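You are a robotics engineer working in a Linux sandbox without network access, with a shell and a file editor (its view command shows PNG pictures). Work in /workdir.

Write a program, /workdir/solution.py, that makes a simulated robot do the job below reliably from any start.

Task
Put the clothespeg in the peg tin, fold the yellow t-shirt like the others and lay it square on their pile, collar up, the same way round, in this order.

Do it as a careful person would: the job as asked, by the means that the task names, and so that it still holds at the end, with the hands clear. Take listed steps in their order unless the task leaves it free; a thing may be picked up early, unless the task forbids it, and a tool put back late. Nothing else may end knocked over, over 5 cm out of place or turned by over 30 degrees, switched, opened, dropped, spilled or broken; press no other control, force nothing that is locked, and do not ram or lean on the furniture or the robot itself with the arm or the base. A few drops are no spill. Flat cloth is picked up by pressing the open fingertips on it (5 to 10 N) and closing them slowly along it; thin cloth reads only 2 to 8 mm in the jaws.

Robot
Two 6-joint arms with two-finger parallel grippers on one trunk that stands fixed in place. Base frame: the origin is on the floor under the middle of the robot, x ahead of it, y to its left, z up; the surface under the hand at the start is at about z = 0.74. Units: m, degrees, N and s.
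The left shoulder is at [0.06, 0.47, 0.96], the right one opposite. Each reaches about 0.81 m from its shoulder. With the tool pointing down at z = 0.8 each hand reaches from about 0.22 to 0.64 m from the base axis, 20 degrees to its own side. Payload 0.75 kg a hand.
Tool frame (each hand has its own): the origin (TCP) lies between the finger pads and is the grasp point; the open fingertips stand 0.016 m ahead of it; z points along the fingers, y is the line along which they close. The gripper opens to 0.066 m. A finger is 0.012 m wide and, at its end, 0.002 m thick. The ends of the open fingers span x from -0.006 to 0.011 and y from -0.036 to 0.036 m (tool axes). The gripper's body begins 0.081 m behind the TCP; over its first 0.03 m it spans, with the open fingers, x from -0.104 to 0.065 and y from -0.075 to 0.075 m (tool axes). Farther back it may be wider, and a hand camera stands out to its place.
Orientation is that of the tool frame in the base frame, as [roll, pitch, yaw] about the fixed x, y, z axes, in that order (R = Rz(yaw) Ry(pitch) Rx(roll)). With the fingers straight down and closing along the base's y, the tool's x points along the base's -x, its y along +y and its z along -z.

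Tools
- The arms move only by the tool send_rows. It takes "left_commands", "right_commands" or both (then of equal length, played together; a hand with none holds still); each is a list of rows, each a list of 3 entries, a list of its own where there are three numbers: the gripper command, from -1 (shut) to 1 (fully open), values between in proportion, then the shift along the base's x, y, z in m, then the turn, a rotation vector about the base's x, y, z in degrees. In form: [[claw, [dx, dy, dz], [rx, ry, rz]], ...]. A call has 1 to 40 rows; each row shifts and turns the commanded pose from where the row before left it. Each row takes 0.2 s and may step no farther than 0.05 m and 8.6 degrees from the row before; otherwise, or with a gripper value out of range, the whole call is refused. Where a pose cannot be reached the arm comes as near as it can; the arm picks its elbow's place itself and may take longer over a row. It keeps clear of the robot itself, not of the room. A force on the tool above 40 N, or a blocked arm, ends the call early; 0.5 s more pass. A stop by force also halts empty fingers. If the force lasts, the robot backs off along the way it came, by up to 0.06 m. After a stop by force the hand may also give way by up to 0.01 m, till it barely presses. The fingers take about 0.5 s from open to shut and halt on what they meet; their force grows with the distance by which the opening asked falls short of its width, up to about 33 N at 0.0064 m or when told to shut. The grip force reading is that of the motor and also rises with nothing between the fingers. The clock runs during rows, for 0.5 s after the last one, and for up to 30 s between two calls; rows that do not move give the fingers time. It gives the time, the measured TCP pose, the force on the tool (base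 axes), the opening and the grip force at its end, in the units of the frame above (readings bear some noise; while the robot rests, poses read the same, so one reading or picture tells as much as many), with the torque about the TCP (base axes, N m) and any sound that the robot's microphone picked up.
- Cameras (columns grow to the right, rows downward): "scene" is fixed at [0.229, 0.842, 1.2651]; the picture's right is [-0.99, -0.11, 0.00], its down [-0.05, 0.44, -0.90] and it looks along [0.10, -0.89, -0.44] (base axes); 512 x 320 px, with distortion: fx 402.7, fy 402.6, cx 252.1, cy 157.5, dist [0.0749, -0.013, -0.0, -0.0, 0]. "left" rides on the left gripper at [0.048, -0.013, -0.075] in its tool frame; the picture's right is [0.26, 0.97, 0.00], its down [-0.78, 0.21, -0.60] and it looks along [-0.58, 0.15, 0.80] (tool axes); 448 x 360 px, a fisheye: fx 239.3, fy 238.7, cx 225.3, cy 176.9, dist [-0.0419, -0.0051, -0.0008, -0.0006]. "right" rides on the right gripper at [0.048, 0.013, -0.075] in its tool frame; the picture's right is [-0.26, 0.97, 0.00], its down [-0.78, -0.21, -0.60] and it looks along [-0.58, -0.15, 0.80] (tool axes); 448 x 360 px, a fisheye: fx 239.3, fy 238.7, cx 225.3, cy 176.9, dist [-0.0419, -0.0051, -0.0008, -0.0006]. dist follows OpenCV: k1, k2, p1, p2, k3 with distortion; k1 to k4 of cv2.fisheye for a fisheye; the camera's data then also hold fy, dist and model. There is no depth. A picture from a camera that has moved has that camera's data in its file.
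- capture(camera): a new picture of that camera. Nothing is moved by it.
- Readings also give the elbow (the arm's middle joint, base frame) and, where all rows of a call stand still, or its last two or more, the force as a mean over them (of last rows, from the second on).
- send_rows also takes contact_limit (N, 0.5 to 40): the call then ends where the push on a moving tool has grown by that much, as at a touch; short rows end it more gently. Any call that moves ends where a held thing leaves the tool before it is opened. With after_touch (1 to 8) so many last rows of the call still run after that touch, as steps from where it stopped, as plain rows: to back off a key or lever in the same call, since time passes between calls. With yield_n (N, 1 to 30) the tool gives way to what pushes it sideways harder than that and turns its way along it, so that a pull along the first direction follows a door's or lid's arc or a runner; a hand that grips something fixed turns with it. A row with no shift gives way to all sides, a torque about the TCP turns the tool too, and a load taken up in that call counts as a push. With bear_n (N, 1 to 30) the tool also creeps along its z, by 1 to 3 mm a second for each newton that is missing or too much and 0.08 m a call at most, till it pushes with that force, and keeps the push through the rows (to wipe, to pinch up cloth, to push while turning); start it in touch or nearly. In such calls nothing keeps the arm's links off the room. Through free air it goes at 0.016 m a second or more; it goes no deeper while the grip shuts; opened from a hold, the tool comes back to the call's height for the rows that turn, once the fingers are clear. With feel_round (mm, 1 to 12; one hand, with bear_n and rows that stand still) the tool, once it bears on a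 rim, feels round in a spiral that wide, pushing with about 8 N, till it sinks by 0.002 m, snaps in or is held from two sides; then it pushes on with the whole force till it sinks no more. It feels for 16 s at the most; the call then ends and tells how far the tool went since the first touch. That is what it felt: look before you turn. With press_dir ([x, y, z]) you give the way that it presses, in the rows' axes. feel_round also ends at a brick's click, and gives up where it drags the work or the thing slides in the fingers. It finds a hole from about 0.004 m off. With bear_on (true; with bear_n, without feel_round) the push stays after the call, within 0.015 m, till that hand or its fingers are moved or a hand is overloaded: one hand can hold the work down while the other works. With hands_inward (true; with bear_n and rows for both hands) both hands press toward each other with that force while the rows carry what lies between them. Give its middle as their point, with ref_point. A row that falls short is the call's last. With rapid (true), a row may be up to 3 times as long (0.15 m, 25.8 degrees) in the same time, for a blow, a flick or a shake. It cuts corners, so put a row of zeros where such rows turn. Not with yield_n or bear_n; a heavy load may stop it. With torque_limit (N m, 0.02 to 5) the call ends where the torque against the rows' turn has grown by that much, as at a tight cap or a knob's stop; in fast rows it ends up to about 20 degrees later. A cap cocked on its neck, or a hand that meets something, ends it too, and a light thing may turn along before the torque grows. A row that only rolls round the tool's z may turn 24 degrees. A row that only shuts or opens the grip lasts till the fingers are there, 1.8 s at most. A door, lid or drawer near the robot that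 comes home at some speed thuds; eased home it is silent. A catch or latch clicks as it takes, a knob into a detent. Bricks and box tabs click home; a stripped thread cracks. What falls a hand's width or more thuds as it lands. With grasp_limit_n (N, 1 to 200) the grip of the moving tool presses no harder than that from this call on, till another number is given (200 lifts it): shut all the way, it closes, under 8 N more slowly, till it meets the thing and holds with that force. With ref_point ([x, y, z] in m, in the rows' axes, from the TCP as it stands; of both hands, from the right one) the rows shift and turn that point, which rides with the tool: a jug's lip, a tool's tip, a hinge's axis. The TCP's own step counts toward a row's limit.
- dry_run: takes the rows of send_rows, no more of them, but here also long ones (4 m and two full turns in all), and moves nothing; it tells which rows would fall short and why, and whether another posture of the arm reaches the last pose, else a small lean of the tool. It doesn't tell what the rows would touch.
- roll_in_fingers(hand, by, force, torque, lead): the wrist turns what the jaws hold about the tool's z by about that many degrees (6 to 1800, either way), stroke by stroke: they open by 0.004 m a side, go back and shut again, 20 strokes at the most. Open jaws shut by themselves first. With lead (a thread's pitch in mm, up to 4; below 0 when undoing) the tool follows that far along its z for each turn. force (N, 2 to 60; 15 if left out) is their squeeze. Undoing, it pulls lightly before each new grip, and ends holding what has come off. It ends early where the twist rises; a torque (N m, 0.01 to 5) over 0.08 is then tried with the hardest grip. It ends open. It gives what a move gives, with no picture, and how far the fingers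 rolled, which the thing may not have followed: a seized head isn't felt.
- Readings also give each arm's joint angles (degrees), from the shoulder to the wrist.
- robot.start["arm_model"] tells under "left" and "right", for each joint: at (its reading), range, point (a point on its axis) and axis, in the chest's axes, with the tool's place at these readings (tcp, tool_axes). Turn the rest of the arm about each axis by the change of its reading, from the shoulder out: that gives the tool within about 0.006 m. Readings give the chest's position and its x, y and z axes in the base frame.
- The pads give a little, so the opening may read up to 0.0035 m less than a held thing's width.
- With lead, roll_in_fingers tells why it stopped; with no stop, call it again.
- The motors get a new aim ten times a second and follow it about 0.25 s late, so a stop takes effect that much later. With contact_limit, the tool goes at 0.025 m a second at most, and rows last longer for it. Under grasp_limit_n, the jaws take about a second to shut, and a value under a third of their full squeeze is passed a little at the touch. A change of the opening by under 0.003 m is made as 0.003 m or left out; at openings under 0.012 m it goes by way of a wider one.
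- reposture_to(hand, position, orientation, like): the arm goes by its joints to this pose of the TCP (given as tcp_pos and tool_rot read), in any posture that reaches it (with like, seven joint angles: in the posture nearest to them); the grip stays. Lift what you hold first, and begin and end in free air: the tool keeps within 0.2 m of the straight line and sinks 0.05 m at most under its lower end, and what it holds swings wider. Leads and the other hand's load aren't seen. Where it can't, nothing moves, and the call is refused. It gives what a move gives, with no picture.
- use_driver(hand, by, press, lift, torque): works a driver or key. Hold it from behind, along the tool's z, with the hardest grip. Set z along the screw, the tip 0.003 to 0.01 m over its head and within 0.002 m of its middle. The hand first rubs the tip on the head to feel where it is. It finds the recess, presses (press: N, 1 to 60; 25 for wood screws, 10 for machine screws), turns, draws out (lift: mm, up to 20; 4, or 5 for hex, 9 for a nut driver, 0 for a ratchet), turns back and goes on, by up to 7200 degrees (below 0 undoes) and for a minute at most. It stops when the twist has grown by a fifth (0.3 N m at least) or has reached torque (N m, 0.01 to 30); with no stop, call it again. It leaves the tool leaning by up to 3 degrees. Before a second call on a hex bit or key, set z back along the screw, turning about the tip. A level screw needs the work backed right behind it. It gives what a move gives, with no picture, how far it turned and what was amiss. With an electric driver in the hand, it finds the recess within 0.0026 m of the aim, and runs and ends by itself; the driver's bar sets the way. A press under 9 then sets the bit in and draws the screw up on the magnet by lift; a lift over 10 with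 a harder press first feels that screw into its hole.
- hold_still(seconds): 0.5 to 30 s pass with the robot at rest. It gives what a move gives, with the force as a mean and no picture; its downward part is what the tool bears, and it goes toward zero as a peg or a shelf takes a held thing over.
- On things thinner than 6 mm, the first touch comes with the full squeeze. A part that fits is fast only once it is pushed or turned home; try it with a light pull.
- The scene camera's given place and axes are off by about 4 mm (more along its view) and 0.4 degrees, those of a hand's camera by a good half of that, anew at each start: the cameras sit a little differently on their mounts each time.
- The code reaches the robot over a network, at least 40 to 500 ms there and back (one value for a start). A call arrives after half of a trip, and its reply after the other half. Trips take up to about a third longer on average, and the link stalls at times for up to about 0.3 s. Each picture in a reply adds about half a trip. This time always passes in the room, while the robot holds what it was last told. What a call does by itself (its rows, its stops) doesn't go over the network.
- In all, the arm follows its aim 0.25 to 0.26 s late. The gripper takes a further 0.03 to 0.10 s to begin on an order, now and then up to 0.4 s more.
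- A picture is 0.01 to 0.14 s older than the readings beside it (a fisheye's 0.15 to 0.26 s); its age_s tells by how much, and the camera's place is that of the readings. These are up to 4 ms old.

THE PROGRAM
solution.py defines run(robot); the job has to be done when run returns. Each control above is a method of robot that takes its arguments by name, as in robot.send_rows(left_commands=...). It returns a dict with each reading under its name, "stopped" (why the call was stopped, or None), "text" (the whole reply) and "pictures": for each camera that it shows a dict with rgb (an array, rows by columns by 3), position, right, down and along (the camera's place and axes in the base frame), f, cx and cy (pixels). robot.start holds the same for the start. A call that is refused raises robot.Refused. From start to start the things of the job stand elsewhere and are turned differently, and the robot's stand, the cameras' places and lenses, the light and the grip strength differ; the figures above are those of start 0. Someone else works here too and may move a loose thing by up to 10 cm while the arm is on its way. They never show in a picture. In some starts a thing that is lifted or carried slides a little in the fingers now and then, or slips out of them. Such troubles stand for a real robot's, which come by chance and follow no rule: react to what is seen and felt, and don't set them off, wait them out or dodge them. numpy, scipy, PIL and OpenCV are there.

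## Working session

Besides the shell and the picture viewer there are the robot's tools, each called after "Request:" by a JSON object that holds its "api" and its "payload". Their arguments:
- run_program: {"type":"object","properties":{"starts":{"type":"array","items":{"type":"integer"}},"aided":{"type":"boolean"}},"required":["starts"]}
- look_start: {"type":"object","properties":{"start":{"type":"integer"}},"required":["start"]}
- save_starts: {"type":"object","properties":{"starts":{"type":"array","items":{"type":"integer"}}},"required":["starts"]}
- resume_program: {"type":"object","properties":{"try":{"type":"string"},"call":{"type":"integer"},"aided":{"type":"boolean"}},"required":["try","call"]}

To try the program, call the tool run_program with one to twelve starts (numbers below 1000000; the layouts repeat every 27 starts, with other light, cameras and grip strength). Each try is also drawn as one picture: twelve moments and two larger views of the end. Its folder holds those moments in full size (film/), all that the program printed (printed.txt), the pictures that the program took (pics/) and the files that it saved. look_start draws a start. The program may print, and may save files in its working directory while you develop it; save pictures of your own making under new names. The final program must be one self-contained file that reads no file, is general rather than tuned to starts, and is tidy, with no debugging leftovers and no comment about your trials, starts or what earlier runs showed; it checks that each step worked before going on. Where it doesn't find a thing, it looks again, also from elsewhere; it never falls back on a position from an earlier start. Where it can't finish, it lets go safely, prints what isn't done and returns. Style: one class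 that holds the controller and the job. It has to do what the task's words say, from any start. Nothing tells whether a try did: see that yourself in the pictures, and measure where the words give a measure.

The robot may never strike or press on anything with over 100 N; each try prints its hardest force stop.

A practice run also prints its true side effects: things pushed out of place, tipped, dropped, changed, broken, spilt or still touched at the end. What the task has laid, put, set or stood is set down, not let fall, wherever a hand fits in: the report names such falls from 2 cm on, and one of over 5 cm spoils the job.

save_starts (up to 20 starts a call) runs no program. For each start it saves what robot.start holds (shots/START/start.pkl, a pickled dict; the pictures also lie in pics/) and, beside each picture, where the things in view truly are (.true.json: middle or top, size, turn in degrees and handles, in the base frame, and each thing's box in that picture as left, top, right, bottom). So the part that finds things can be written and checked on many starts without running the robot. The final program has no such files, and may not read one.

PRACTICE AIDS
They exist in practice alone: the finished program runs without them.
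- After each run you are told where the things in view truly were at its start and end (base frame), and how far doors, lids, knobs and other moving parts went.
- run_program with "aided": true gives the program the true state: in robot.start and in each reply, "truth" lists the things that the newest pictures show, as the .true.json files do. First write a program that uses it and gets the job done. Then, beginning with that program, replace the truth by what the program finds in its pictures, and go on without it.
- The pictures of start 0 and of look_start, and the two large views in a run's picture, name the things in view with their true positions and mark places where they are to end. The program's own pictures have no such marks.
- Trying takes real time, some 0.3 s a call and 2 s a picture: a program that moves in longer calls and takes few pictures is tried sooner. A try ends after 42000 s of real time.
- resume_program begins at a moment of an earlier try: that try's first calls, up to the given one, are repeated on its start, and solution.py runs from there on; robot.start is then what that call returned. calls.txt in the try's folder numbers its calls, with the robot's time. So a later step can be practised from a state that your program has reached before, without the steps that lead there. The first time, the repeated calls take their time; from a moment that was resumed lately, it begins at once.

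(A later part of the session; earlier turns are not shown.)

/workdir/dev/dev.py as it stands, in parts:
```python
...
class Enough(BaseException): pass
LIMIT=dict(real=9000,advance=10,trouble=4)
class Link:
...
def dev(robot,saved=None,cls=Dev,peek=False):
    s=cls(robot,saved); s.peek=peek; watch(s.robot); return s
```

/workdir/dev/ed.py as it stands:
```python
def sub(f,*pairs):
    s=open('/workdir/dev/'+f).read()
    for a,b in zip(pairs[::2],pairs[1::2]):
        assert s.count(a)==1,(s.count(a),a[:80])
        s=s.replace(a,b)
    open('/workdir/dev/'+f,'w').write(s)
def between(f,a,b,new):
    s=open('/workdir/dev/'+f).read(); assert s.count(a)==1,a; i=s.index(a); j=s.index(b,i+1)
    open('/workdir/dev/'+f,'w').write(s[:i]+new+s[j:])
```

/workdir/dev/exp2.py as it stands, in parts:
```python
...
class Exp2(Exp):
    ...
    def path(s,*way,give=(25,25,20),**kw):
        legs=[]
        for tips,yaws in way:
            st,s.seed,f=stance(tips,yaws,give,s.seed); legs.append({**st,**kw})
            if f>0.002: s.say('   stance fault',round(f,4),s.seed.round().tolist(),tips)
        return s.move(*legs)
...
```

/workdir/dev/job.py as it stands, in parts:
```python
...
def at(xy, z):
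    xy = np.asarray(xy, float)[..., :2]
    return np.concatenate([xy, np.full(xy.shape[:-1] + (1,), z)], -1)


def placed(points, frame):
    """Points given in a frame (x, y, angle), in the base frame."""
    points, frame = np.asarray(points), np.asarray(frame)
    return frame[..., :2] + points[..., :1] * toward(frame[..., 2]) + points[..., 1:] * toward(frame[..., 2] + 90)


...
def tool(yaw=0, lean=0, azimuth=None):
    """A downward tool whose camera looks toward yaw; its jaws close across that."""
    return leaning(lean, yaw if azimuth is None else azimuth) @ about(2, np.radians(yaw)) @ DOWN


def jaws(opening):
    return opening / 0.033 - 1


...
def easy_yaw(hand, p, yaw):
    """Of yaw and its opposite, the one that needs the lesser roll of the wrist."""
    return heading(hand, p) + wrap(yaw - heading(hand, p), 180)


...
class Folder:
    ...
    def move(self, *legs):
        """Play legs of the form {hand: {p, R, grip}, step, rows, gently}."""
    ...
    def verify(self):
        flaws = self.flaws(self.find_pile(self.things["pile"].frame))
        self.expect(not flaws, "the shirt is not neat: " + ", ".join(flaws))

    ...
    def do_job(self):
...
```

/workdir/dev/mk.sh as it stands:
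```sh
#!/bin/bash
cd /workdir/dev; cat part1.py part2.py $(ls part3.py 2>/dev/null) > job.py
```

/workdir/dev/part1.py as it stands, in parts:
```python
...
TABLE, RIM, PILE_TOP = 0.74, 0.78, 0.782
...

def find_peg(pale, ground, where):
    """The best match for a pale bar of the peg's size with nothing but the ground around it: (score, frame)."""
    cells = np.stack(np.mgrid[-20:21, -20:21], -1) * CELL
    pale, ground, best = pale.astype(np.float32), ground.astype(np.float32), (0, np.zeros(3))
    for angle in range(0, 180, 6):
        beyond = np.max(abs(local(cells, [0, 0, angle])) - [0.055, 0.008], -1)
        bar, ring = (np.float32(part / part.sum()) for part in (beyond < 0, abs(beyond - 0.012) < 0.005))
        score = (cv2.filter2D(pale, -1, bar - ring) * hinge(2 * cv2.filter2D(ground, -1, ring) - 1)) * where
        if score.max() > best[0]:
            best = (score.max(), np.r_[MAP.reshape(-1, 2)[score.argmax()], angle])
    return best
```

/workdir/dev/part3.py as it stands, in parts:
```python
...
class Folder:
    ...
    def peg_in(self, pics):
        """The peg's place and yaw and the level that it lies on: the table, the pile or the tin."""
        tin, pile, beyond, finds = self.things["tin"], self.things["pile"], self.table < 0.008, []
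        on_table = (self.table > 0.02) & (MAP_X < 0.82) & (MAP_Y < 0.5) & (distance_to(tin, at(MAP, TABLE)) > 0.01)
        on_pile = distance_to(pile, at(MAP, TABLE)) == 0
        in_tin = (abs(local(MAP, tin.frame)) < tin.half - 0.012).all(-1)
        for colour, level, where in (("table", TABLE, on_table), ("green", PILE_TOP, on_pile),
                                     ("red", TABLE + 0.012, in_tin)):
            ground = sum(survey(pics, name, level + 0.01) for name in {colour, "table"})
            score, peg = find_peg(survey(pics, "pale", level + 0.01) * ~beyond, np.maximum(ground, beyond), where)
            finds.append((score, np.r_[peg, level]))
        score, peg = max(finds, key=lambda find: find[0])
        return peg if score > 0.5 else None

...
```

```bash
cd /workdir/dev; python - <<'E'
from ed import *
sub('part3.py','''        for colour, level, where in (("table", TABLE, on_table), ("green", PILE_TOP, on_pile),
                                     ("red", TABLE + 0.012, in_tin)):
''','''        for colour, level, where in (("table", TABLE, 1.35 * on_table), ("green", PILE_TOP, on_pile),
                                     ("red", TABLE + 0.012, in_tin)):
''')
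sub('part1.py','def find_peg(pale, ground, where):','def find_peg(pale, ground, likely):','- 1)) * where','- 1)) * likely')
sub('part3.py','for colour, level, where in','for colour, level, likely in','np.maximum(ground, beyond), where)','np.maximum(ground, beyond), likely)')
E
./mk.sh; (time python t_push.py 12 8 3 26 100 110 2>&1 | cut -c1-230) 2>&1 | tail -70 > out/tp.txt & (time python t_plan.py 12 8 3 26 100 2>&1) > out/tpl.txt 2>&1; wait; cat out/tp.txt out/tpl.txt
```

```text
12 -90 [ 0.372 -0.459  3.   ] [   0.624   -0.492 -127.   ] 0.212
   fault/effort [1.0000e-04 3.4641e+00]   halve t=19 {} []
....   fault/effort [0.     0.4464]   fetch [  0.39  -0.21 -58.59] t=39 {} []
   fault/effort [1.0000e-04 2.2147e+00]   drape t=16 {} []
...   fault/effort [1.0000e-04 1.0938e+00]   back t=32 {} []
   cpu 18
8 90 [ 0.512 -0.324 -1.   ] [  0.742  -0.307 -69.   ] 0.372
   fault/effort [0.0048 4.469 ]   halve t=21 {} []
......   fault/effort [1.000e-04 7.494e-01]   fetch [  0.46  -0.17 123.33] t=67 {} []
   fault/effort [1.0000e-04 3.1311e+00]   drape t=16 {} []
.....   fault/effort [1.0000e-04 1.0803e+00]   back t=51 {} []
   cpu 23
8 -90 [ 0.512 -0.324 -1.   ] [  0.742  -0.307 -69.   ] 0.372
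   fault/effort [0.0135 5.3339]   halve t=22 {'left q5': 2} ['left q5 6']
.....   fault/effort [1.000e-04 6.246e-01]   fetch [  0.43  -0.19 -69.18] t=48 {} []
   fault/effort [1.0000e-04 2.9248e+00]   drape t=16 {} []
......   fault/effort [1.000e-04 9.784e-01]   back t=59 {} []
   cpu 24
3 90 [ 0.466 -0.482  3.   ] [  0.711  -0.341 -73.   ] 0.324
   fault/effort [2.0000e-04 3.9424e+00]   halve t=20 {} []
....   fault/effort [0.     0.5793]   fetch [  0.44  -0.17 115.3 ] t=42 {} []
   fault/effort [1.0000e-04 2.6098e+00]   drape t=19 {} []
....   fault/effort [1.000e-04 8.695e-01]   back t=43 {} []
   cpu 21
3 -90 [ 0.466 -0.482  3.   ] [  0.711  -0.341 -73.   ] 0.324
   fault/effort [5.0000e-04 3.8497e+00]   halve t=19 {} []
....   fault/effort [1.000e-04 4.795e-01]   fetch [  0.41  -0.21 -56.59] t=41 {} []
   fault/effort [1.0000e-04 2.4394e+00]   drape t=16 {} []
...   fault/effort [1.0000e-04 1.0469e+00]   back t=28 {} []
   cpu 22
26 90 [ 0.377 -0.443  5.   ] [  0.607  -0.356 -82.   ] 0.224
   fault/effort [1.0000e-04 3.7222e+00]   halve t=20 {} []
.....   fault/effort [0.    0.381]   fetch [  0.4   -0.16 110.42] t=54 {} []
   fault/effort [1.0e-04 2.4e+00]   drape t=19 {} []
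.....   fault/effort [1.000e-04 9.262e-01]   back t=56 {} []
   cpu 21
26 -90 [ 0.377 -0.443  5.   ] [  0.607  -0.356 -82.   ] 0.224
   fault/effort [1.0000e-04 3.4641e+00]   halve t=20 {} []
......   fault/effort [0.     0.1373]   fetch [  0.39  -0.21 -66.05] t=62 {} []
   fault/effort [1.0000e-04 2.2244e+00]   drape t=16 {} []
....   fault/effort [1.000e-04 9.335e-01]   back t=44 {} []
   cpu 23
100 90 [ 0.432 -0.345 16.   ] [  0.686  -0.432 -94.   ] 0.275
   fault/effort [1.0000e-04 3.7222e+00]   halve t=20 {} []
...   fault/effort [1.000e-04 5.594e-01]   fetch [  0.43  -0.16 113.98] t=34 {} []
   fault/effort [1.0000e-04 2.4178e+00]   drape t=19 {} []
....   fault/effort [1.000e-04 9.802e-01]   back t=47 {} []
   cpu 23
100 -90 [ 0.432 -0.345 16.   ] [  0.686  -0.432 -94.   ] 0.275
   fault/effort [1.0000e-04 3.4641e+00]   halve t=20 {} []
...   fault/effort [0.     0.4173]   fetch [  0.39  -0.2  -72.81] t=32 {} []
   fault/effort [1.0000e-04 2.2025e+00]   drape t=16 {} []
...   fault/effort [1.00e-04 8.07e-01]   back t=37 {} []
   cpu 23
110 90 [ 0.38  -0.284 15.   ] [  0.646  -0.209 -59.   ] 0.275
   fault/effort [1.0000e-04 3.7222e+00]   halve t=21 {} []
...   fault/effort [1.000e-04 5.399e-01]   fetch [  0.39  -0.2  115.27] t=36 {} []
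   fault/effort [1.0000e-04 2.3827e+00]   drape t=20 {} []
....   fault/effort [1.000e-04 6.296e-01]   back t=46 {} []
   cpu 22
110 -90 [ 0.38  -0.284 15.   ] [  0.646  -0.209 -59.   ] 0.275
   fault/effort [1.0000e-04 3.4641e+00]   halve t=20 {} []
...   fault/effort [1.000e-04 4.903e-01]   fetch [  0.4   -0.18 -81.26] t=39 {} []
   fault/effort [1.000e-04 2.174e+00]   drape t=15 {} []
...   fault/effort [1.00e-04 9.76e-01]   back t=36 {} []
   cpu 17

real	4m18.686s
user	4m0.665s
sys	0m13.944s
12 90 fetch med 4 max 6 | back med 5 max 16 fails 0 left 0.0 | at [  0.42  -0.16 112.13] tin gap p5 0.048 guide 9.6 s
12 -90 fetch med 7 max 13 | back med 2 max 6 fails 0 left 0.1 | at [  0.4   -0.21 -63.27] tin gap p5 0.054 guide 9.6 s
8 90 fetch med 6 max 9 | back med 6 max 16 fails 0 left 0.3 | at [  0.47  -0.15 118.52] tin gap p5 0.055 guide 9.6 s
8 -90 fetch med 4 max 99 | back med 6 max 12 fails 0 left 0.1 | at [  0.44  -0.2  -58.72] tin gap p5 0.038 guide 8.8 s
3 90 fetch med 4 max 4 | back med 5 max 7 fails 0 left 0.0 | at [  0.44  -0.17 116.53] tin gap p5 0.062 guide 9.9 s
3 -90 fetch med 4 max 5 | back med 4 max 6 fails 0 left 0.0 | at [  0.42  -0.2  -64.02] tin gap p5 0.058 guide 10.5 s
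26 90 fetch med 5 max 9 | back med 6 max 16 fails 0 left 0.5 | at [  0.41  -0.16 102.13] tin gap p5 0.041 guide 10.7 s
26 -90 fetch med 6 max 10 | back med 5 max 6 fails 0 left 0.0 | at [  0.39  -0.2  -70.68] tin gap p5 0.036 guide 10.5 s
100 90 fetch med 3 max 6 | back med 4 max 8 fails 0 left 0.0 | at [  0.43  -0.16 116.3 ] tin gap p5 0.047 guide 7.5 s
100 -90 fetch med 4 max 7 | back med 3 max 5 fails 0 left 0.0 | at [  0.4   -0.21 -66.46] tin gap p5 0.046 guide 7.5 s

real	4m8.135s
user	3m53.053s
sys	0m11.573s
```

```bash
cd /workdir/dev; python - <<'E'
from ed import *
sub('dev.py',"LIMIT=dict(real=9000,advance=10,trouble=4)","LIMIT=dict(real=12000,advance=14,trouble=6)")
s=open('dev.py').read()
s+='''
def pat(J):
    if not J.loaded: return
    L=J.robot; L.tags.append('pat'); f=J.things['pile'].frame; yaw=easy_yaw('right',f,f[2])
    for side in (1,-1):
        p=placed([-0.08,0.055*side],f)
        J.move({'right':dict(p=at(p,0.9),R=tool(yaw),grip=jaws(0.035))},{'right':dict(p=at(p,PILE_TOP+0.024)),'step':0.03},{'right':{},'rows':2})
        J.move({'right':dict(p=at(p,0.9))})
    J.verify()
'''
open('dev.py','w').write(s)
E
cat > /workdir/solution.py <<'E'
import sys; sys.path.insert(0,'/workdir/dev')
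from dev import *
def run(robot):
    J=dev(robot,peek=False); J.do_job(); pat(J)
E
python -m pyflakes job.py 2>/dev/null; python -c "import dev"
```

```text
(no output)
```

Request:
{"api": "run_program", "payload": {"starts": [62,38,29,33,47,67,68,123,76,57], "aided": true}}

```text
start 62: the program ran to its end; ended at 639 s after 404 calls; force stops 1, the hardest at 40 N; side effects: none; picture: runs/026_start62/film.png
truly, at the start (base frame, m): clothespeg middle [0.511, 0.195, 0.748], turned -59.0 degrees; wash tin top [0.742, -0.307, 0.744], turned -69.0 degrees; yellow t-shirt middle [0.579, 0.42, 0.777], its own corners (two of the hem, then the upper outer ends) [[0.57, 0.396, 0.745], [0.563, 0.448, 0.746], [0.522, 0.49, 0.745], [0.641, 0.389, 0.745]], the middle of its top edge [0.568, 0.444, 0.813], 18% lying open; washing tray middle [0.573, 0.426, 0.76], turned -74.0 degrees; folded green t-shirt middle [0.512, -0.324, 0.771], turned -91.0 degrees; folded blue t-shirt middle [0.523, -0.333, 0.75], turned -94.0 degrees
truly, at the end (base frame, m): clothespeg middle [0.766, -0.298, 0.752], turned -67.0 degrees; wash tin top [0.736, -0.308, 0.744], turned -67.0 degrees; yellow t-shirt middle [0.493, -0.314, 0.795], its own corners (two of the hem, then the upper outer ends) [[0.574, -0.296, 0.784], [0.553, -0.31, 0.791], [0.539, -0.292, 0.784], [0.531, -0.363, 0.792]], the middle of its top edge [0.604, -0.326, 0.783], 26% lying open; folded green t-shirt middle [0.501, -0.322, 0.771], turned -99.0 degrees; folded blue t-shirt middle [0.509, -0.323, 0.75], turned -93.0 degrees; washing tray middle [0.57, 0.431, 0.76], turned -74.0 degrees; peg tin middle [0.736, -0.308, 0.762], turned -67.0 degrees
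Pile: stopped in row 4 (right hand): the force on the tool passed its limit at 40 N (the readings are from after the stop); the commanded pose is now the measured one
Done.

start 38: the program crashed; ended at 766 s after 476 calls; force stops 1, the hardest at 40 N; side effects: none; picture: runs/026_start38/film.png
truly, at the start (base frame, m): clothespeg middle [0.442, 0.042, 0.748], turned 144.0 degrees; yellow t-shirt middle [0.547, 0.285, 0.777], its own corners (two of the hem, then the upper outer ends) [[0.536, 0.262, 0.745], [0.534, 0.315, 0.746], [0.496, 0.361, 0.745], [0.606, 0.25, 0.745]], the middle of its top edge [0.539, 0.31, 0.813], 18% lying open; washing tray middle [0.542, 0.292, 0.76], turned -79.0 degrees
truly, at the end (base frame, m): clothespeg middle [0.725, -0.429, 0.752], turned -99.0 degrees; yellow t-shirt middle [0.456, 0.13, 0.767], its own corners (two of the hem, then the upper outer ends) [[0.518, 0.111, 0.741], [0.482, 0.036, 0.741], [0.477, 0.082, 0.796], [0.498, 0.175, 0.761]], the middle of its top edge [0.467, 0.181, 0.786], 19% lying open
Peg: the grasp missed the peg
Shirt: the shirt is not neat: its edges are off the pile's, its size is off
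Shirt: stopped in row 5 (left hand): the force on the tool passed its limit at 40 N (the readings are from after the stop); the commanded pose is now the measured one
Shirt: a pose is out of reach
Trouble: stopped in row 28 (left hand): the arm was blocked; the commanded pose is now the measured one
Shirt: stopped in row 5 (left hand): the arm was blocked; the commanded pose is now the measured one
Shirt: stopped in row 6 (left hand): the arm was blocked; the commanded pose is now the measured one
Traceback (most recent call last):
  File "solution.py", line 4, in run
    J=dev(robot,peek=False); J.do_job(); pat(J)
                             ~~~~~~~~^^
  File "/workdir/dev/job.py", line 1343, in do_job
    while undone and self.attempt(steps[undone[0]]):
                     ~~~~~~~~~~~~^^^^^^^^^^^^^^^^^^
  File "/workdir/dev/job.py", line 1324, in attempt
    step(*arguments)
    ~~~~^^^^^^^^^^^^
  File "/workdir/dev/job.py", line 1313, in fold_shirt
    if self.advance():
       ~~~~~~~~~~~~^^
  File "/workdir/dev/dev.py", line 71, in g
    r=f(s,*a,**k)
  File "/workdir/dev/job.py", line 1246, in advance
    pics = self.look_down()
  File "/workdir/dev/job.py", line 821, in look_down
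    return self.tour([((0.37, 0.17, 1.105), -25, 0), ((0.5, 0.19, 1.08), -30, 10)], MIDDLE - 0.03)
           ~~~~~~~~~^^^^^^^^^^^^^^^^^^^^^^^^^^^^^^^^^^^^^^^^^^^^^^^^^^^^^^^^^^^^^^^^^^^^^^^^^^^^^^
  File "/workdir/dev/job.py", line 811, in tour
    self.move({hand: dict(p=[x, middle + y * k, z], R=tool(yaw * k, lean), grip=OPEN) for hand, k in SIDE.items()})
    ~~~~~~~~~^^^^^^^^^^^^^^^^^^^^^^^^^^^^^^^^^^^^^^^^^^^^^^^^^^^^^^^^^^^^^^^^^^^^^^^^^^^^^^^^^^^^^^^^^^^^^^^^^^^^^^
  File "/workdir/dev/job.py", line 680, in move
    self.state = self.robot.send_rows(**{hand + "_commands": rows[hand][first:first + 40] for hand in hands})
                 ~~~~~~~~~~~~~~~~~~~~^^^^^^^^^^^^^^^^^^^^^^^^^^^^^^^^^^^^^^^^^^^^^^^^^^^^^^^^^^^^^^^^^^^^^^^^
  File "/workdir/dev/dev.py", line 17, in send_rows
    if time.time()-s.t0>LIMIT['real']: raise SystemError('time limit')
                                       ^^^^^^^^^^^^^^^^^^^^^^^^^^^^^^^
SystemError: time limit

start 29: the program crashed; ended at 619 s after 417 calls; force stops 2, the hardest at 42 N; side effects: none; picture: runs/026_start29/film.png
truly, at the start (base frame, m): clothespeg middle [0.415, 0.252, 0.748], turned -47.0 degrees; wash tin top [0.646, -0.209, 0.744], turned -59.0 degrees; yellow t-shirt middle [0.418, 0.508, 0.777], its own corners (two of the hem, then the upper outer ends) [[0.404, 0.486, 0.745], [0.407, 0.538, 0.746], [0.374, 0.588, 0.745], [0.472, 0.466, 0.745]], the middle of its top edge [0.411, 0.533, 0.813], 18% lying open; folded green t-shirt middle [0.38, -0.284, 0.771], turned -75.0 degrees; folded blue t-shirt middle [0.393, -0.283, 0.75], turned -77.0 degrees; washing tray middle [0.413, 0.515, 0.76], turned -85.0 degrees
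truly, at the end (base frame, m): clothespeg middle [0.627, -0.247, 0.752], turned -57.0 degrees; yellow t-shirt middle [0.46, 0.056, 0.748], its own corners (two of the hem, then the upper outer ends) [[0.374, 0.105, 0.749], [0.502, 0.277, 0.742], [0.294, 0.16, 0.755], [0.499, -0.127, 0.754]], the middle of its top edge [0.376, -0.074, 0.742], 60% lying open; peg tin middle [0.629, -0.232, 0.762], turned -58.0 degrees; folded green t-shirt middle [0.38, -0.284, 0.771], turned -75.0 degrees; folded blue t-shirt middle [0.393, -0.283, 0.75], turned -77.0 degrees; clay pot middle [0.84, -0.47, 0.782], turned -90.0 degrees; washing tray middle [0.414, 0.688, 0.76], turned -90.0 degrees
Shirt: the half fold is out of true
Shirt: stopped in row 3 (left hand): the force on the tool passed its limit at 40 N (the readings are from after the stop); the commanded pose is now the measured one
Shirt: stopped in row 4 (right hand): the force on the tool passed its limit at 42 N (the readings are from after the stop); the commanded pose is now the measured one
Traceback (most recent call last):
  File "solution.py", line 4, in run
    J=dev(robot,peek=False); J.do_job(); pat(J)
                             ~~~~~~~~^^
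  File "/workdir/dev/job.py", line 1343, in do_job
    while undone and self.attempt(steps[undone[0]]):
                     ~~~~~~~~~~~~^^^^^^^^^^^^^^^^^^
  File "/workdir/dev/job.py", line 1324, in attempt
    step(*arguments)
    ~~~~^^^^^^^^^^^^
  File "/workdir/dev/job.py", line 1313, in fold_shirt
    if self.advance():
       ~~~~~~~~~~~~^^
  File "/workdir/dev/dev.py", line 67, in g
    if L.count.get('advance',0)>LIMIT['advance'] or L.count.get('set_down',0)>LIMIT['trouble']: raise SystemError('step limit')
                                                                                                ^^^^^^^^^^^^^^^^^^^^^^^^^^^^^^^
SystemError: step limit

start 33: the program ran to its end; ended at 533 s after 348 calls; force stops 0; side effects: none; picture: runs/026_start33/film.png
truly, at the start (base frame, m): clothespeg middle [0.36, 0.199, 0.748], turned 16.0 degrees; wash tin top [0.694, -0.212, 0.744], turned -66.0 degrees; yellow t-shirt middle [0.47, 0.403, 0.777], its own corners (two of the hem, then the upper outer ends) [[0.45, 0.387, 0.745], [0.47, 0.436, 0.746], [0.454, 0.493, 0.745], [0.509, 0.347, 0.745]], the middle of its top edge [0.472, 0.43, 0.813], 18% lying open; washing tray middle [0.467, 0.412, 0.76], turned -103.0 degrees; folded green t-shirt middle [0.428, -0.255, 0.771], turned -93.0 degrees; folded blue t-shirt middle [0.438, -0.266, 0.75], turned -96.0 degrees
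truly, at the end (base frame, m): clothespeg middle [0.692, -0.223, 0.752], turned -61.0 degrees; yellow t-shirt middle [0.405, -0.267, 0.794], its own corners (two of the hem, then the upper outer ends) [[0.5, -0.178, 0.784], [0.466, -0.252, 0.79], [0.415, -0.236, 0.787], [0.436, -0.295, 0.787]], the middle of its top edge [0.532, -0.264, 0.779], 29% lying open; folded green t-shirt middle [0.404, -0.252, 0.771], turned -91.0 degrees; washing tray middle [0.462, 0.417, 0.76], turned -103.0 degrees; folded blue t-shirt middle [0.411, -0.254, 0.75], turned -90.0 degrees
Done.

start 47: the program ran to its end; ended at 518 s after 296 calls; force stops 0; side effects: none; picture: runs/026_start47/film.png
truly, at the start (base frame, m): clothespeg middle [0.395, 0.168, 0.748], turned 6.0 degrees; wash tin top [0.7, -0.209, 0.744], turned -56.0 degrees; yellow t-shirt middle [0.483, 0.423, 0.777], its own corners (two of the hem, then the upper outer ends) [[0.463, 0.407, 0.745], [0.483, 0.455, 0.746], [0.469, 0.513, 0.745], [0.521, 0.366, 0.745]], the middle of its top edge [0.486, 0.449, 0.813], 18% lying open; folded green t-shirt middle [0.439, -0.242, 0.771], turned -85.0 degrees; folded blue t-shirt middle [0.453, -0.246, 0.75], turned -88.0 degrees; washing tray middle [0.481, 0.431, 0.76], turned -104.0 degrees
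truly, at the end (base frame, m): clothespeg middle [0.711, -0.198, 0.752], turned -55.0 degrees; wash tin top [0.691, -0.212, 0.744], turned -53.0 degrees; yellow t-shirt middle [0.434, -0.226, 0.795], its own corners (two of the hem, then the upper outer ends) [[0.496, -0.196, 0.794], [0.477, -0.242, 0.792], [0.452, -0.202, 0.783], [0.477, -0.237, 0.796]], the middle of its top edge [0.542, -0.214, 0.783], 27% lying open; folded green t-shirt middle [0.448, -0.228, 0.771], turned -80.0 degrees; washing tray middle [0.473, 0.432, 0.76], turned -103.0 degrees; folded blue t-shirt middle [0.455, -0.223, 0.75], turned -84.0 degrees
Peg: stopped in row 6 (left hand): the held thing left the tool; the commanded pose is now the measured one
Done.

start 67: the program ran to its end; ended at 602 s after 416 calls; force stops 1, the hardest at 41 N; side effects: wash pile was pushed out of place; picture: runs/026_start67/film.png
truly, at the start (base frame, m): clothespeg middle [0.33, 0.165, 0.748], turned 141.0 degrees; wash tin top [0.646, -0.266, 0.744], turned -66.0 degrees; yellow t-shirt middle [0.435, 0.387, 0.777], its own corners (two of the hem, then the upper outer ends) [[0.422, 0.364, 0.745], [0.423, 0.417, 0.746], [0.387, 0.464, 0.745], [0.492, 0.348, 0.745]], the middle of its top edge [0.427, 0.412, 0.813], 18% lying open; washing tray middle [0.429, 0.394, 0.76], turned -82.0 degrees; folded green t-shirt middle [0.388, -0.406, 0.771], turned -86.0 degrees; folded blue t-shirt middle [0.402, -0.411, 0.75], turned -89.0 degrees; peg tin middle [0.646, -0.266, 0.762], turned -66.0 degrees
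truly, at the end (base frame, m): clothespeg middle [0.576, -0.438, 0.752], turned 98.0 degrees; wash tin top [0.583, -0.447, 0.744], turned -82.0 degrees; yellow t-shirt middle [0.369, -0.388, 0.794], its own corners (two of the hem, then the upper outer ends) [[0.463, -0.361, 0.792], [0.418, -0.385, 0.79], [0.379, -0.361, 0.782], [0.41, -0.426, 0.792]], the middle of its top edge [0.485, -0.364, 0.783], 28% lying open; washing tray middle [0.419, 0.396, 0.76], turned -82.0 degrees; folded green t-shirt middle [0.388, -0.393, 0.771], turned -81.0 degrees; folded blue t-shirt middle [0.441, -0.385, 0.75], turned -9.0 degrees; peg tin middle [0.583, -0.447, 0.762], turned -82.0 degrees
Peg: the peg is no longer where it was
Pile: stopped in row 2 (right hand): the force on the tool passed its limit at 41 N (the readings are from after the stop); the commanded pose is now the measured one
Pile: the fingers do not get down beside the pile
Done.

start 68: the program crashed; ended at 837 s after 561 calls; force stops 1, the hardest at 41 N; side effects: wash pile was pushed out of place; wash tee is still touched; picture: runs/026_start68/film.png
truly, at the start (base frame, m): clothespeg middle [0.448, 0.078, 0.748], turned 20.0 degrees; yellow t-shirt middle [0.403, 0.274, 0.777], its own corners (two of the hem, then the upper outer ends) [[0.387, 0.254, 0.745], [0.398, 0.305, 0.746], [0.372, 0.359, 0.745], [0.451, 0.225, 0.745]], the middle of its top edge [0.401, 0.3, 0.813], 18% lying open; washing tray middle [0.399, 0.281, 0.76], turned -93.0 degrees; folded green t-shirt middle [0.418, -0.438, 0.771], turned -78.0 degrees; folded blue t-shirt middle [0.431, -0.437, 0.75], turned -81.0 degrees
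truly, at the end (base frame, m): clothespeg middle [0.669, -0.429, 0.752], turned 60.0 degrees; yellow t-shirt middle [0.449, -0.166, 0.865], its own corners (two of the hem, then the upper outer ends) [[0.418, -0.28, 0.785], [0.497, -0.214, 0.89], [0.453, -0.183, 0.819], [0.371, -0.268, 0.783]], the middle of its top edge [0.555, -0.242, 0.897], 19% lying open; folded green t-shirt middle [0.4, -0.216, 0.771], turned -148.0 degrees; folded blue t-shirt middle [0.398, -0.218, 0.75], turned -148.0 degrees; peg tin middle [0.673, -0.42, 0.762], turned -117.0 degrees
Shirt: the shirt is not neat: its edges are off the pile's, its size is off
Pile: the fingers do not get down beside the pile
Pile: stopped in row 4 (right hand): the force on the tool passed its limit at 41 N (the readings are from after the stop); the commanded pose is now the measured one
Traceback (most recent call last):
  File "solution.py", line 4, in run
    J=dev(robot,peek=False); J.do_job(); pat(J)
                             ~~~~~~~~^^
  File "/workdir/dev/job.py", line 1343, in do_job
    while undone and self.attempt(steps[undone[0]]):
                     ~~~~~~~~~~~~^^^^^^^^^^^^^^^^^^
  File "/workdir/dev/job.py", line 1324, in attempt
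    step(*arguments)
    ~~~~^^^^^^^^^^^^
  File "/workdir/dev/job.py", line 1313, in fold_shirt
    if self.advance():
       ~~~~~~~~~~~~^^
  File "/workdir/dev/dev.py", line 71, in g
    r=f(s,*a,**k)
  File "/workdir/dev/job.py", line 1272, in advance
    return self.finish(angle)
           ~~~~~~~~~~~^^^^^^^
  File "/workdir/dev/dev.py", line 71, in g
    r=f(s,*a,**k)
  File "/workdir/dev/job.py", line 1282, in finish
    self.drape(self.take_halved(angle), -np.sign(angle))
    ~~~~~~~~~~^^^^^^^^^^^^^^^^^^^^^^^^^^^^^^^^^^^^^^^^^^
  File "/workdir/dev/dev.py", line 71, in g
    r=f(s,*a,**k)
  File "/workdir/dev/job.py", line 1226, in drape
    self.carry(line(0.005, 0.112), line(-0.063, 0.026), step=0.035)
    ~~~~~~~~~~^^^^^^^^^^^^^^^^^^^^^^^^^^^^^^^^^^^^^^^^^^^^^^^^^^^^^
  File "/workdir/dev/job.py", line 749, in carry
    self.move(*legs)
    ~~~~~~~~~^^^^^^^
  File "/workdir/dev/job.py", line 680, in move
    self.state = self.robot.send_rows(**{hand + "_commands": rows[hand][first:first + 40] for hand in hands})
                 ~~~~~~~~~~~~~~~~~~~~^^^^^^^^^^^^^^^^^^^^^^^^^^^^^^^^^^^^^^^^^^^^^^^^^^^^^^^^^^^^^^^^^^^^^^^^
  File "/workdir/dev/dev.py", line 17, in send_rows
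    if time.time()-s.t0>LIMIT['real']: raise SystemError('time limit')
                                       ^^^^^^^^^^^^^^^^^^^^^^^^^^^^^^^
SystemError: time limit

start 123: the program ran to its end; ended at 626 s after 396 calls; force stops 0; side effects: none; picture: runs/026_start123/film.png
truly, at the start (base frame, m): clothespeg middle [0.357, 0.058, 0.748], turned -176.0 degrees; wash tin top [0.686, -0.396, 0.744], turned -102.0 degrees; yellow t-shirt middle [0.484, 0.319, 0.777], its own corners (two of the hem, then the upper outer ends) [[0.474, 0.296, 0.745], [0.47, 0.348, 0.746], [0.431, 0.393, 0.745], [0.544, 0.285, 0.745]], the middle of its top edge [0.475, 0.344, 0.813], 18% lying open; washing tray middle [0.479, 0.326, 0.76], turned -77.0 degrees; folded green t-shirt middle [0.434, -0.314, 0.771], turned -79.0 degrees; folded blue t-shirt middle [0.447, -0.314, 0.75], turned -81.0 degrees
truly, at the end (base frame, m): clothespeg middle [0.701, -0.401, 0.752], turned -105.0 degrees; wash tin top [0.69, -0.397, 0.744], turned -104.0 degrees; yellow t-shirt middle [0.417, -0.313, 0.795], its own corners (two of the hem, then the upper outer ends) [[0.495, -0.278, 0.783], [0.471, -0.336, 0.801], [0.437, -0.274, 0.795], [0.451, -0.324, 0.783]], the middle of its top edge [0.538, -0.281, 0.784], 30% lying open; folded green t-shirt middle [0.42, -0.309, 0.771], turned -75.0 degrees; washing tray middle [0.475, 0.331, 0.76], turned -78.0 degrees; folded blue t-shirt middle [0.43, -0.303, 0.75], turned -78.0 degrees
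Done.

start 76: the program crashed; ended at 840 s after 473 calls; force stops 0; side effects: wash tee is still touched; picture: runs/026_start76/film.png
truly, at the start (base frame, m): clothespeg middle [0.49, 0.171, 0.748], turned -165.0 degrees; yellow t-shirt middle [0.449, 0.358, 0.777], its own corners (two of the hem, then the upper outer ends) [[0.431, 0.34, 0.745], [0.445, 0.39, 0.746], [0.423, 0.446, 0.745], [0.494, 0.306, 0.745]], the middle of its top edge [0.448, 0.385, 0.813], 18% lying open; washing tray middle [0.446, 0.367, 0.76], turned -97.0 degrees; folded green t-shirt middle [0.412, -0.233, 0.771], turned -88.0 degrees; folded blue t-shirt middle [0.424, -0.239, 0.75], turned -90.0 degrees
truly, at the end (base frame, m): clothespeg middle [0.668, -0.354, 0.752], turned -123.0 degrees; wash tin top [0.666, -0.352, 0.744], turned -121.0 degrees; yellow t-shirt middle [0.451, 0.012, 0.769], its own corners (two of the hem, then the upper outer ends) [[0.405, 0.092, 0.742], [0.42, 0.05, 0.767], [0.455, -0.192, 0.881], [0.46, 0.187, 0.746]], the middle of its top edge [0.4, 0.012, 0.772], 30% lying open; folded green t-shirt middle [0.423, -0.234, 0.771], turned -86.0 degrees; folded blue t-shirt middle [0.429, -0.227, 0.75], turned -83.0 degrees; peg tin middle [0.666, -0.352, 0.762], turned -121.0 degrees; washing tray middle [0.442, 0.634, 0.76], turned -91.0 degrees
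Shirt: the shirt is not neat: its front does not show
Traceback (most recent call last):
  File "solution.py", line 4, in run
    J=dev(robot,peek=False); J.do_job(); pat(J)
                             ~~~~~~~~^^
  File "/workdir/dev/job.py", line 1343, in do_job
    while undone and self.attempt(steps[undone[0]]):
                     ~~~~~~~~~~~~^^^^^^^^^^^^^^^^^^
  File "/workdir/dev/job.py", line 1324, in attempt
    step(*arguments)
    ~~~~^^^^^^^^^^^^
  File "/workdir/dev/job.py", line 1313, in fold_shirt
    if self.advance():
       ~~~~~~~~~~~~^^
  File "/workdir/dev/dev.py", line 71, in g
    r=f(s,*a,**k)
  File "/workdir/dev/job.py", line 1276, in advance
    self.open_out(self.take_end(mask), True)
    ~~~~~~~~~~~~~^^^^^^^^^^^^^^^^^^^^^^^^^^^
  File "/workdir/dev/dev.py", line 71, in g
    r=f(s,*a,**k)
  File "/workdir/dev/job.py", line 1114, in open_out
    mask = self.shirt_in(self.look_at(other, np.array([held[0] - 0.03, 0.07])))
                         ~~~~~~~~~~~~^^^^^^^^^^^^^^^^^^^^^^^^^^^^^^^^^^^^^^^^^
  File "/workdir/dev/job.py", line 827, in look_at
    self.move({hand: dict(p=at(xy[:2] - toward(yaw) * back, 1.06), R=tool(yaw), grip=OPEN)})
    ~~~~~~~~~^^^^^^^^^^^^^^^^^^^^^^^^^^^^^^^^^^^^^^^^^^^^^^^^^^^^^^^^^^^^^^^^^^^^^^^^^^^^^^^
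  File "/workdir/dev/job.py", line 680, in move
    self.state = self.robot.send_rows(**{hand + "_commands": rows[hand][first:first + 40] for hand in hands})
                 ~~~~~~~~~~~~~~~~~~~~^^^^^^^^^^^^^^^^^^^^^^^^^^^^^^^^^^^^^^^^^^^^^^^^^^^^^^^^^^^^^^^^^^^^^^^^
  File "/workdir/dev/dev.py", line 17, in send_rows
    if time.time()-s.t0>LIMIT['real']: raise SystemError('time limit')
                                       ^^^^^^^^^^^^^^^^^^^^^^^^^^^^^^^
SystemError: time limit

start 57: the program crashed; ended at 650 s after 422 calls; force stops 0; side effects: none; picture: runs/026_start57/film.png
truly, at the start (base frame, m): clothespeg middle [0.438, 0.059, 0.748], turned 22.0 degrees; wash tin top [0.711, -0.341, 0.744], turned -73.0 degrees; yellow t-shirt middle [0.555, 0.271, 0.777], its own corners (two of the hem, then the upper outer ends) [[0.538, 0.251, 0.745], [0.549, 0.302, 0.746], [0.524, 0.356, 0.745], [0.603, 0.222, 0.745]], the middle of its top edge [0.552, 0.297, 0.813], 18% lying open; washing tray middle [0.551, 0.279, 0.76], turned -93.0 degrees
truly, at the end (base frame, m): clothespeg middle [0.715, -0.337, 0.752], turned -73.0 degrees; yellow t-shirt middle [0.467, -0.482, 0.793], its own corners (two of the hem, then the upper outer ends) [[0.527, -0.41, 0.802], [0.414, -0.523, 0.788], [0.51, -0.497, 0.786], [0.502, -0.505, 0.783]], the middle of its top edge [0.524, -0.442, 0.809], 29% lying open; folded green t-shirt middle [0.465, -0.46, 0.771], turned -82.0 degrees; folded blue t-shirt middle [0.478, -0.462, 0.75], turned -85.0 degrees; washing tray middle [0.547, 0.277, 0.76], turned -93.0 degrees
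Done.
Traceback (most recent call last):
  File "solution.py", line 4, in run
    J=dev(robot,peek=False); J.do_job(); pat(J)
                                         ~~~^^^
  File "/workdir/dev/dev.py", line 100, in pat
    J.verify()
    ~~~~~~~~^^
  File "/workdir/dev/dev.py", line 71, in g
    r=f(s,*a,**k)
  File "/workdir/dev/job.py", line 1292, in verify
    self.expect(not flaws, "the shirt is not neat: " + ", ".join(flaws))
    ~~~~~~~~~~~^^^^^^^^^^^^^^^^^^^^^^^^^^^^^^^^^^^^^^^^^^^^^^^^^^^^^^^^^
  File "/workdir/dev/job.py", line 609, in expect
    raise RuntimeError(trouble)
RuntimeError: the shirt is not neat: its edges are off the pile's
```

```bash
cd /workdir/dev; python steps.py $(cd ../runs; ls -d 026*) | cut -c1-260 | grep -v "^$"; for f in ../runs/026*/log.txt; do grep "^#" $f | tail -1 | grep -o "real [0-9/]*"; done | tr '\n' ' '
```

```text
== 026_start123
grasp_peg grasp_peg make_room 
#66 t=106 lift_heap open_out t t 
#105 t=165 ov0.63 take_end open_out t 
#131 t=205 ov0.95 noSh take_end open_out t 
#157 t=248 ov0.90 noSh take_end open_out t 
#182 t=288 ov0.87 noSh take_end open_out t 
#208 t=330 ov0.85 noSh take_end open_out t 
#234 t=370 ov0.92 lay_flat 
#248 t=397 ov0.92 open=T halve-90 fetch_pile ppptake_halved drape verify ppppverify verify 
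end #395 t=625
== 026_start29
grasp_peg grasp_peg make_room 
#75 t=103 lift_heap open_out t t 
#112 t=158 ov0.90 noSh take_end open_out t 
#138 t=197 ov0.92 noSh take_end open_out t t 
#174 t=255 ov0.85 noSh take_end open_out t t 
#208 t=308 ov0.88 noSh take_end open_out t 
#233 t=345 ov0.62 take_end open_out t 
#259 t=383 ov0.92 lay_flat 
#273 t=407 ov0.93 open=T halve90 [#293 read_halved the half fold is out of true] 
#297 t=441 ov0.83 noHold take_end open_out t 
#322 t=477 ov0.89 noSh take_end [#332 pinch stopped in row 3 (left hand): the force on] 
#333 t=491 ov0.89 noSh take_end [#343 pinch stopped in row 4 (right hand): the force o] 
#344 t=504 ov0.89 noSh take_end open_out t 
#368 t=542 ov0.90 noSh take_end open_out t 
#392 t=582 ov0.66 take_end open_out t 
end #417 t=619
== 026_start33
grasp_peg grasp_peg make_room 
#66 t=99 lift_heap open_out t t 
#105 t=159 ov0.60 take_end open_out t 
#133 t=202 ov0.93 lay_flat 
#147 t=227 ov0.93 open=T halve-90 fetch_pile ppppptake_halved drape verify ppppppverify pverify 
end #347 t=533
== 026_start38
grasp_peg [#24 grasp_peg the grasp missed the peg] grasp_peg make_room 
#73 t=114 lift_heap open_out t t 
#112 t=178 ov0.93 lay_flat 
#126 t=205 ov0.85 open=T halve90 fetch_pile pppptake_halved drape verify [#214 verify the shirt is not neat: its edges are off t] 
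#216 t=346 lift_heap lay_aside 
#231 t=366 ppppppov0.34 take_end open_out t t t 
#341 t=540 ov0.91 noSh take_end open_out t 
#365 t=582 ov0.90 noSh take_end open_out t t 
#399 t=640 ov0.90 noSh take_end [#409 pinch stopped in row 5 (left hand): the force on] 
#410 t=655 ov0.89 noSh take_end open_out t 
#436 t=700 ov0.93 lay_flat 
#450 t=725 ov0.93 open=T halve90 [#461 hoist a pose is out of reach] lay_aside [#462 lay_aside stopped in row 28 (left hand): the arm was] 
#462 t=751 ov0.30 take_end [#470 take_end stopped in row 5 (left hand): the arm was ] 
#471 t=760 [#472 advance stopped in row 6 (left hand): the arm was ] 
#473 t=764 
end #474 t=766
== 026_start47
grasp_peg [#25 deliver_peg stopped in row 6 (left hand): the held thi] grasp_peg grasp_peg make_room 
#92 t=155 lift_heap open_out t t 
#130 t=227 ov0.94 lay_flat 
#144 t=255 ov0.93 open=T halve90 fetch_pile ppptake_halved drape verify ppppverify verify 
end #295 t=518
== 026_start57
grasp_peg grasp_peg make_room 
#66 t=102 lift_heap open_out t t 
#105 t=161 ov0.64 take_end open_out t 
#130 t=199 ov0.95 noSh take_end open_out t 
#154 t=238 ov0.90 lay_flat 
#168 t=262 ov0.92 noSh take_end open_out t 
#193 t=302 ov0.91 noSh take_end open_out t 
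#219 t=343 ov0.88 lay_flat 
#233 t=368 ov0.88 open=T halve-90 fetch_pile ppppptake_halved drape verify pppppverify verify [#421 verify the shirt is not neat: its edges are off t] 
end #421 t=650
== 026_start62
grasp_peg grasp_peg make_room 
#66 t=105 lift_heap open_out t t 
#104 t=168 ov0.93 lay_flat 
#118 t=193 ov0.91 open=T halve90 fetch_pile pppppp[#206 push stopped in row 4 (right hand): the force o] ptake_halved drape verify pppppppppppppverify verify 
end #403 t=639
== 026_start67
grasp_peg grasp_peg grasp_peg [#50 grasp_peg the peg is no longer where it was] grasp_peg make_room 
#100 t=140 lift_heap open_out t t 
#138 t=196 ov0.94 lay_flat 
#152 t=220 ov0.92 open=T halve90 fetch_pile pppppptake_halved drape verify pp[#285 push stopped in row 2 (right hand): the force o] pppp[#330 push the fingers do not get down beside the pil] verify pppppverify 
end #415 t=602
== 026_start68
grasp_peg grasp_peg make_room 
#66 t=98 lift_heap open_out t t 
#104 t=156 ov0.69 take_end open_out t 
#130 t=195 ov0.87 noSh take_end open_out t 
#156 t=234 ov0.82 noSh take_end open_out t 
#181 t=271 ov0.90 lay_flat 
#195 t=295 ov0.90 open=T halve-90 fetch_pile pppppptake_halved drape verify [#303 verify the shirt is not neat: its edges are off t] 
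#305 t=453 lift_heap lay_aside 
#324 t=479 pp[#347 push the fingers do not get down beside the pil] pp[#371 push stopped in row 4 (right hand): the force o] ov0.37 take_end open_out t t 
#403 t=600 ov0.88 noSh take_end open_out t 
#429 t=642 ov0.85 noSh take_end open_out t 
#455 t=680 ov0.91 lay_flat 
#469 t=702 ov0.93 open=T halve-90 fetch_pile ppppptake_halved drape 
end #561 t=837
== 026_start76
grasp_peg grasp_peg make_room 
#66 t=112 lift_heap open_out t t 
#103 t=177 ov0.90 noSh take_end open_out t 
#129 t=224 ov0.88 lay_flat 
#143 t=252 ov0.93 open=T halve90 fetch_pile pppptake_halved drape verify [#234 verify the shirt is not neat: its front does not ] 
#236 t=411 lift_heap lay_aside 
#253 t=446 pppppov0.32 take_end open_out t t 
#341 t=598 ppov0.67 take_end open_out t 
#385 t=680 ov0.89 noSh take_end open_out t 
#411 t=726 ov0.78 noSh take_end open_out t 
#435 t=770 ov0.84 noSh take_end open_out t 
#460 t=817 ov0.85 noSh take_end open_out t 
end #473 t=840
real 5/10011 real 23/11724 real 4/8011 real 4/12000 real 6/7233 real 6/10382 real 4/8321 real 4/7756 real 16/12009 real 47/12047 
```

```bash
cd /workdir; ls; ls dev; ls runs | tail -30; wc -l dev/part*.py dev/job.py
```

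```text
dev
pics
runs
shots
solution.py
start0
__pycache__
both.py
core.py
dev.py
devjob.py
ed.py
exp.py
exp2.py
exp3.py
fake.py
final.py
job.py
lib.py
lies.py
mk.sh
montage.py
offs.py
orth.py
out
part1.py
part2.py
part2_v1.py
part3.py
part3_v1.py
pinchlog.py
pushfit.py
pushlog.py
reg.py
scenes.py
see.py
sheet.py
show.sh
stages.py
steps.py
stiff.py
t.py
t_cal.py
t_cal2.py
t_col.py
t_lie.py
t_plan.py
t_push.py
t_sh.py
t_stock.py
v2.py
v3.py
view.py
017_start3
017_start5
018_start12
018_start20
018_start26
018_start3
018_start7
018_start8
019_start0
019_start12
019_start21
020_start12
021_start12
022_start12
023_start30
023_start35
023_start40
023_start41
023_start49
023_start53
026_start123
026_start29
026_start33
026_start38
026_start47
026_start57
026_start62
026_start67
026_start68
026_start76
   416 dev/part1.py
   169 dev/part2.py
   169 dev/part2_v1.py
   769 dev/part3.py
   726 dev/part3_v1.py
  1354 dev/job.py
  3603 total
```

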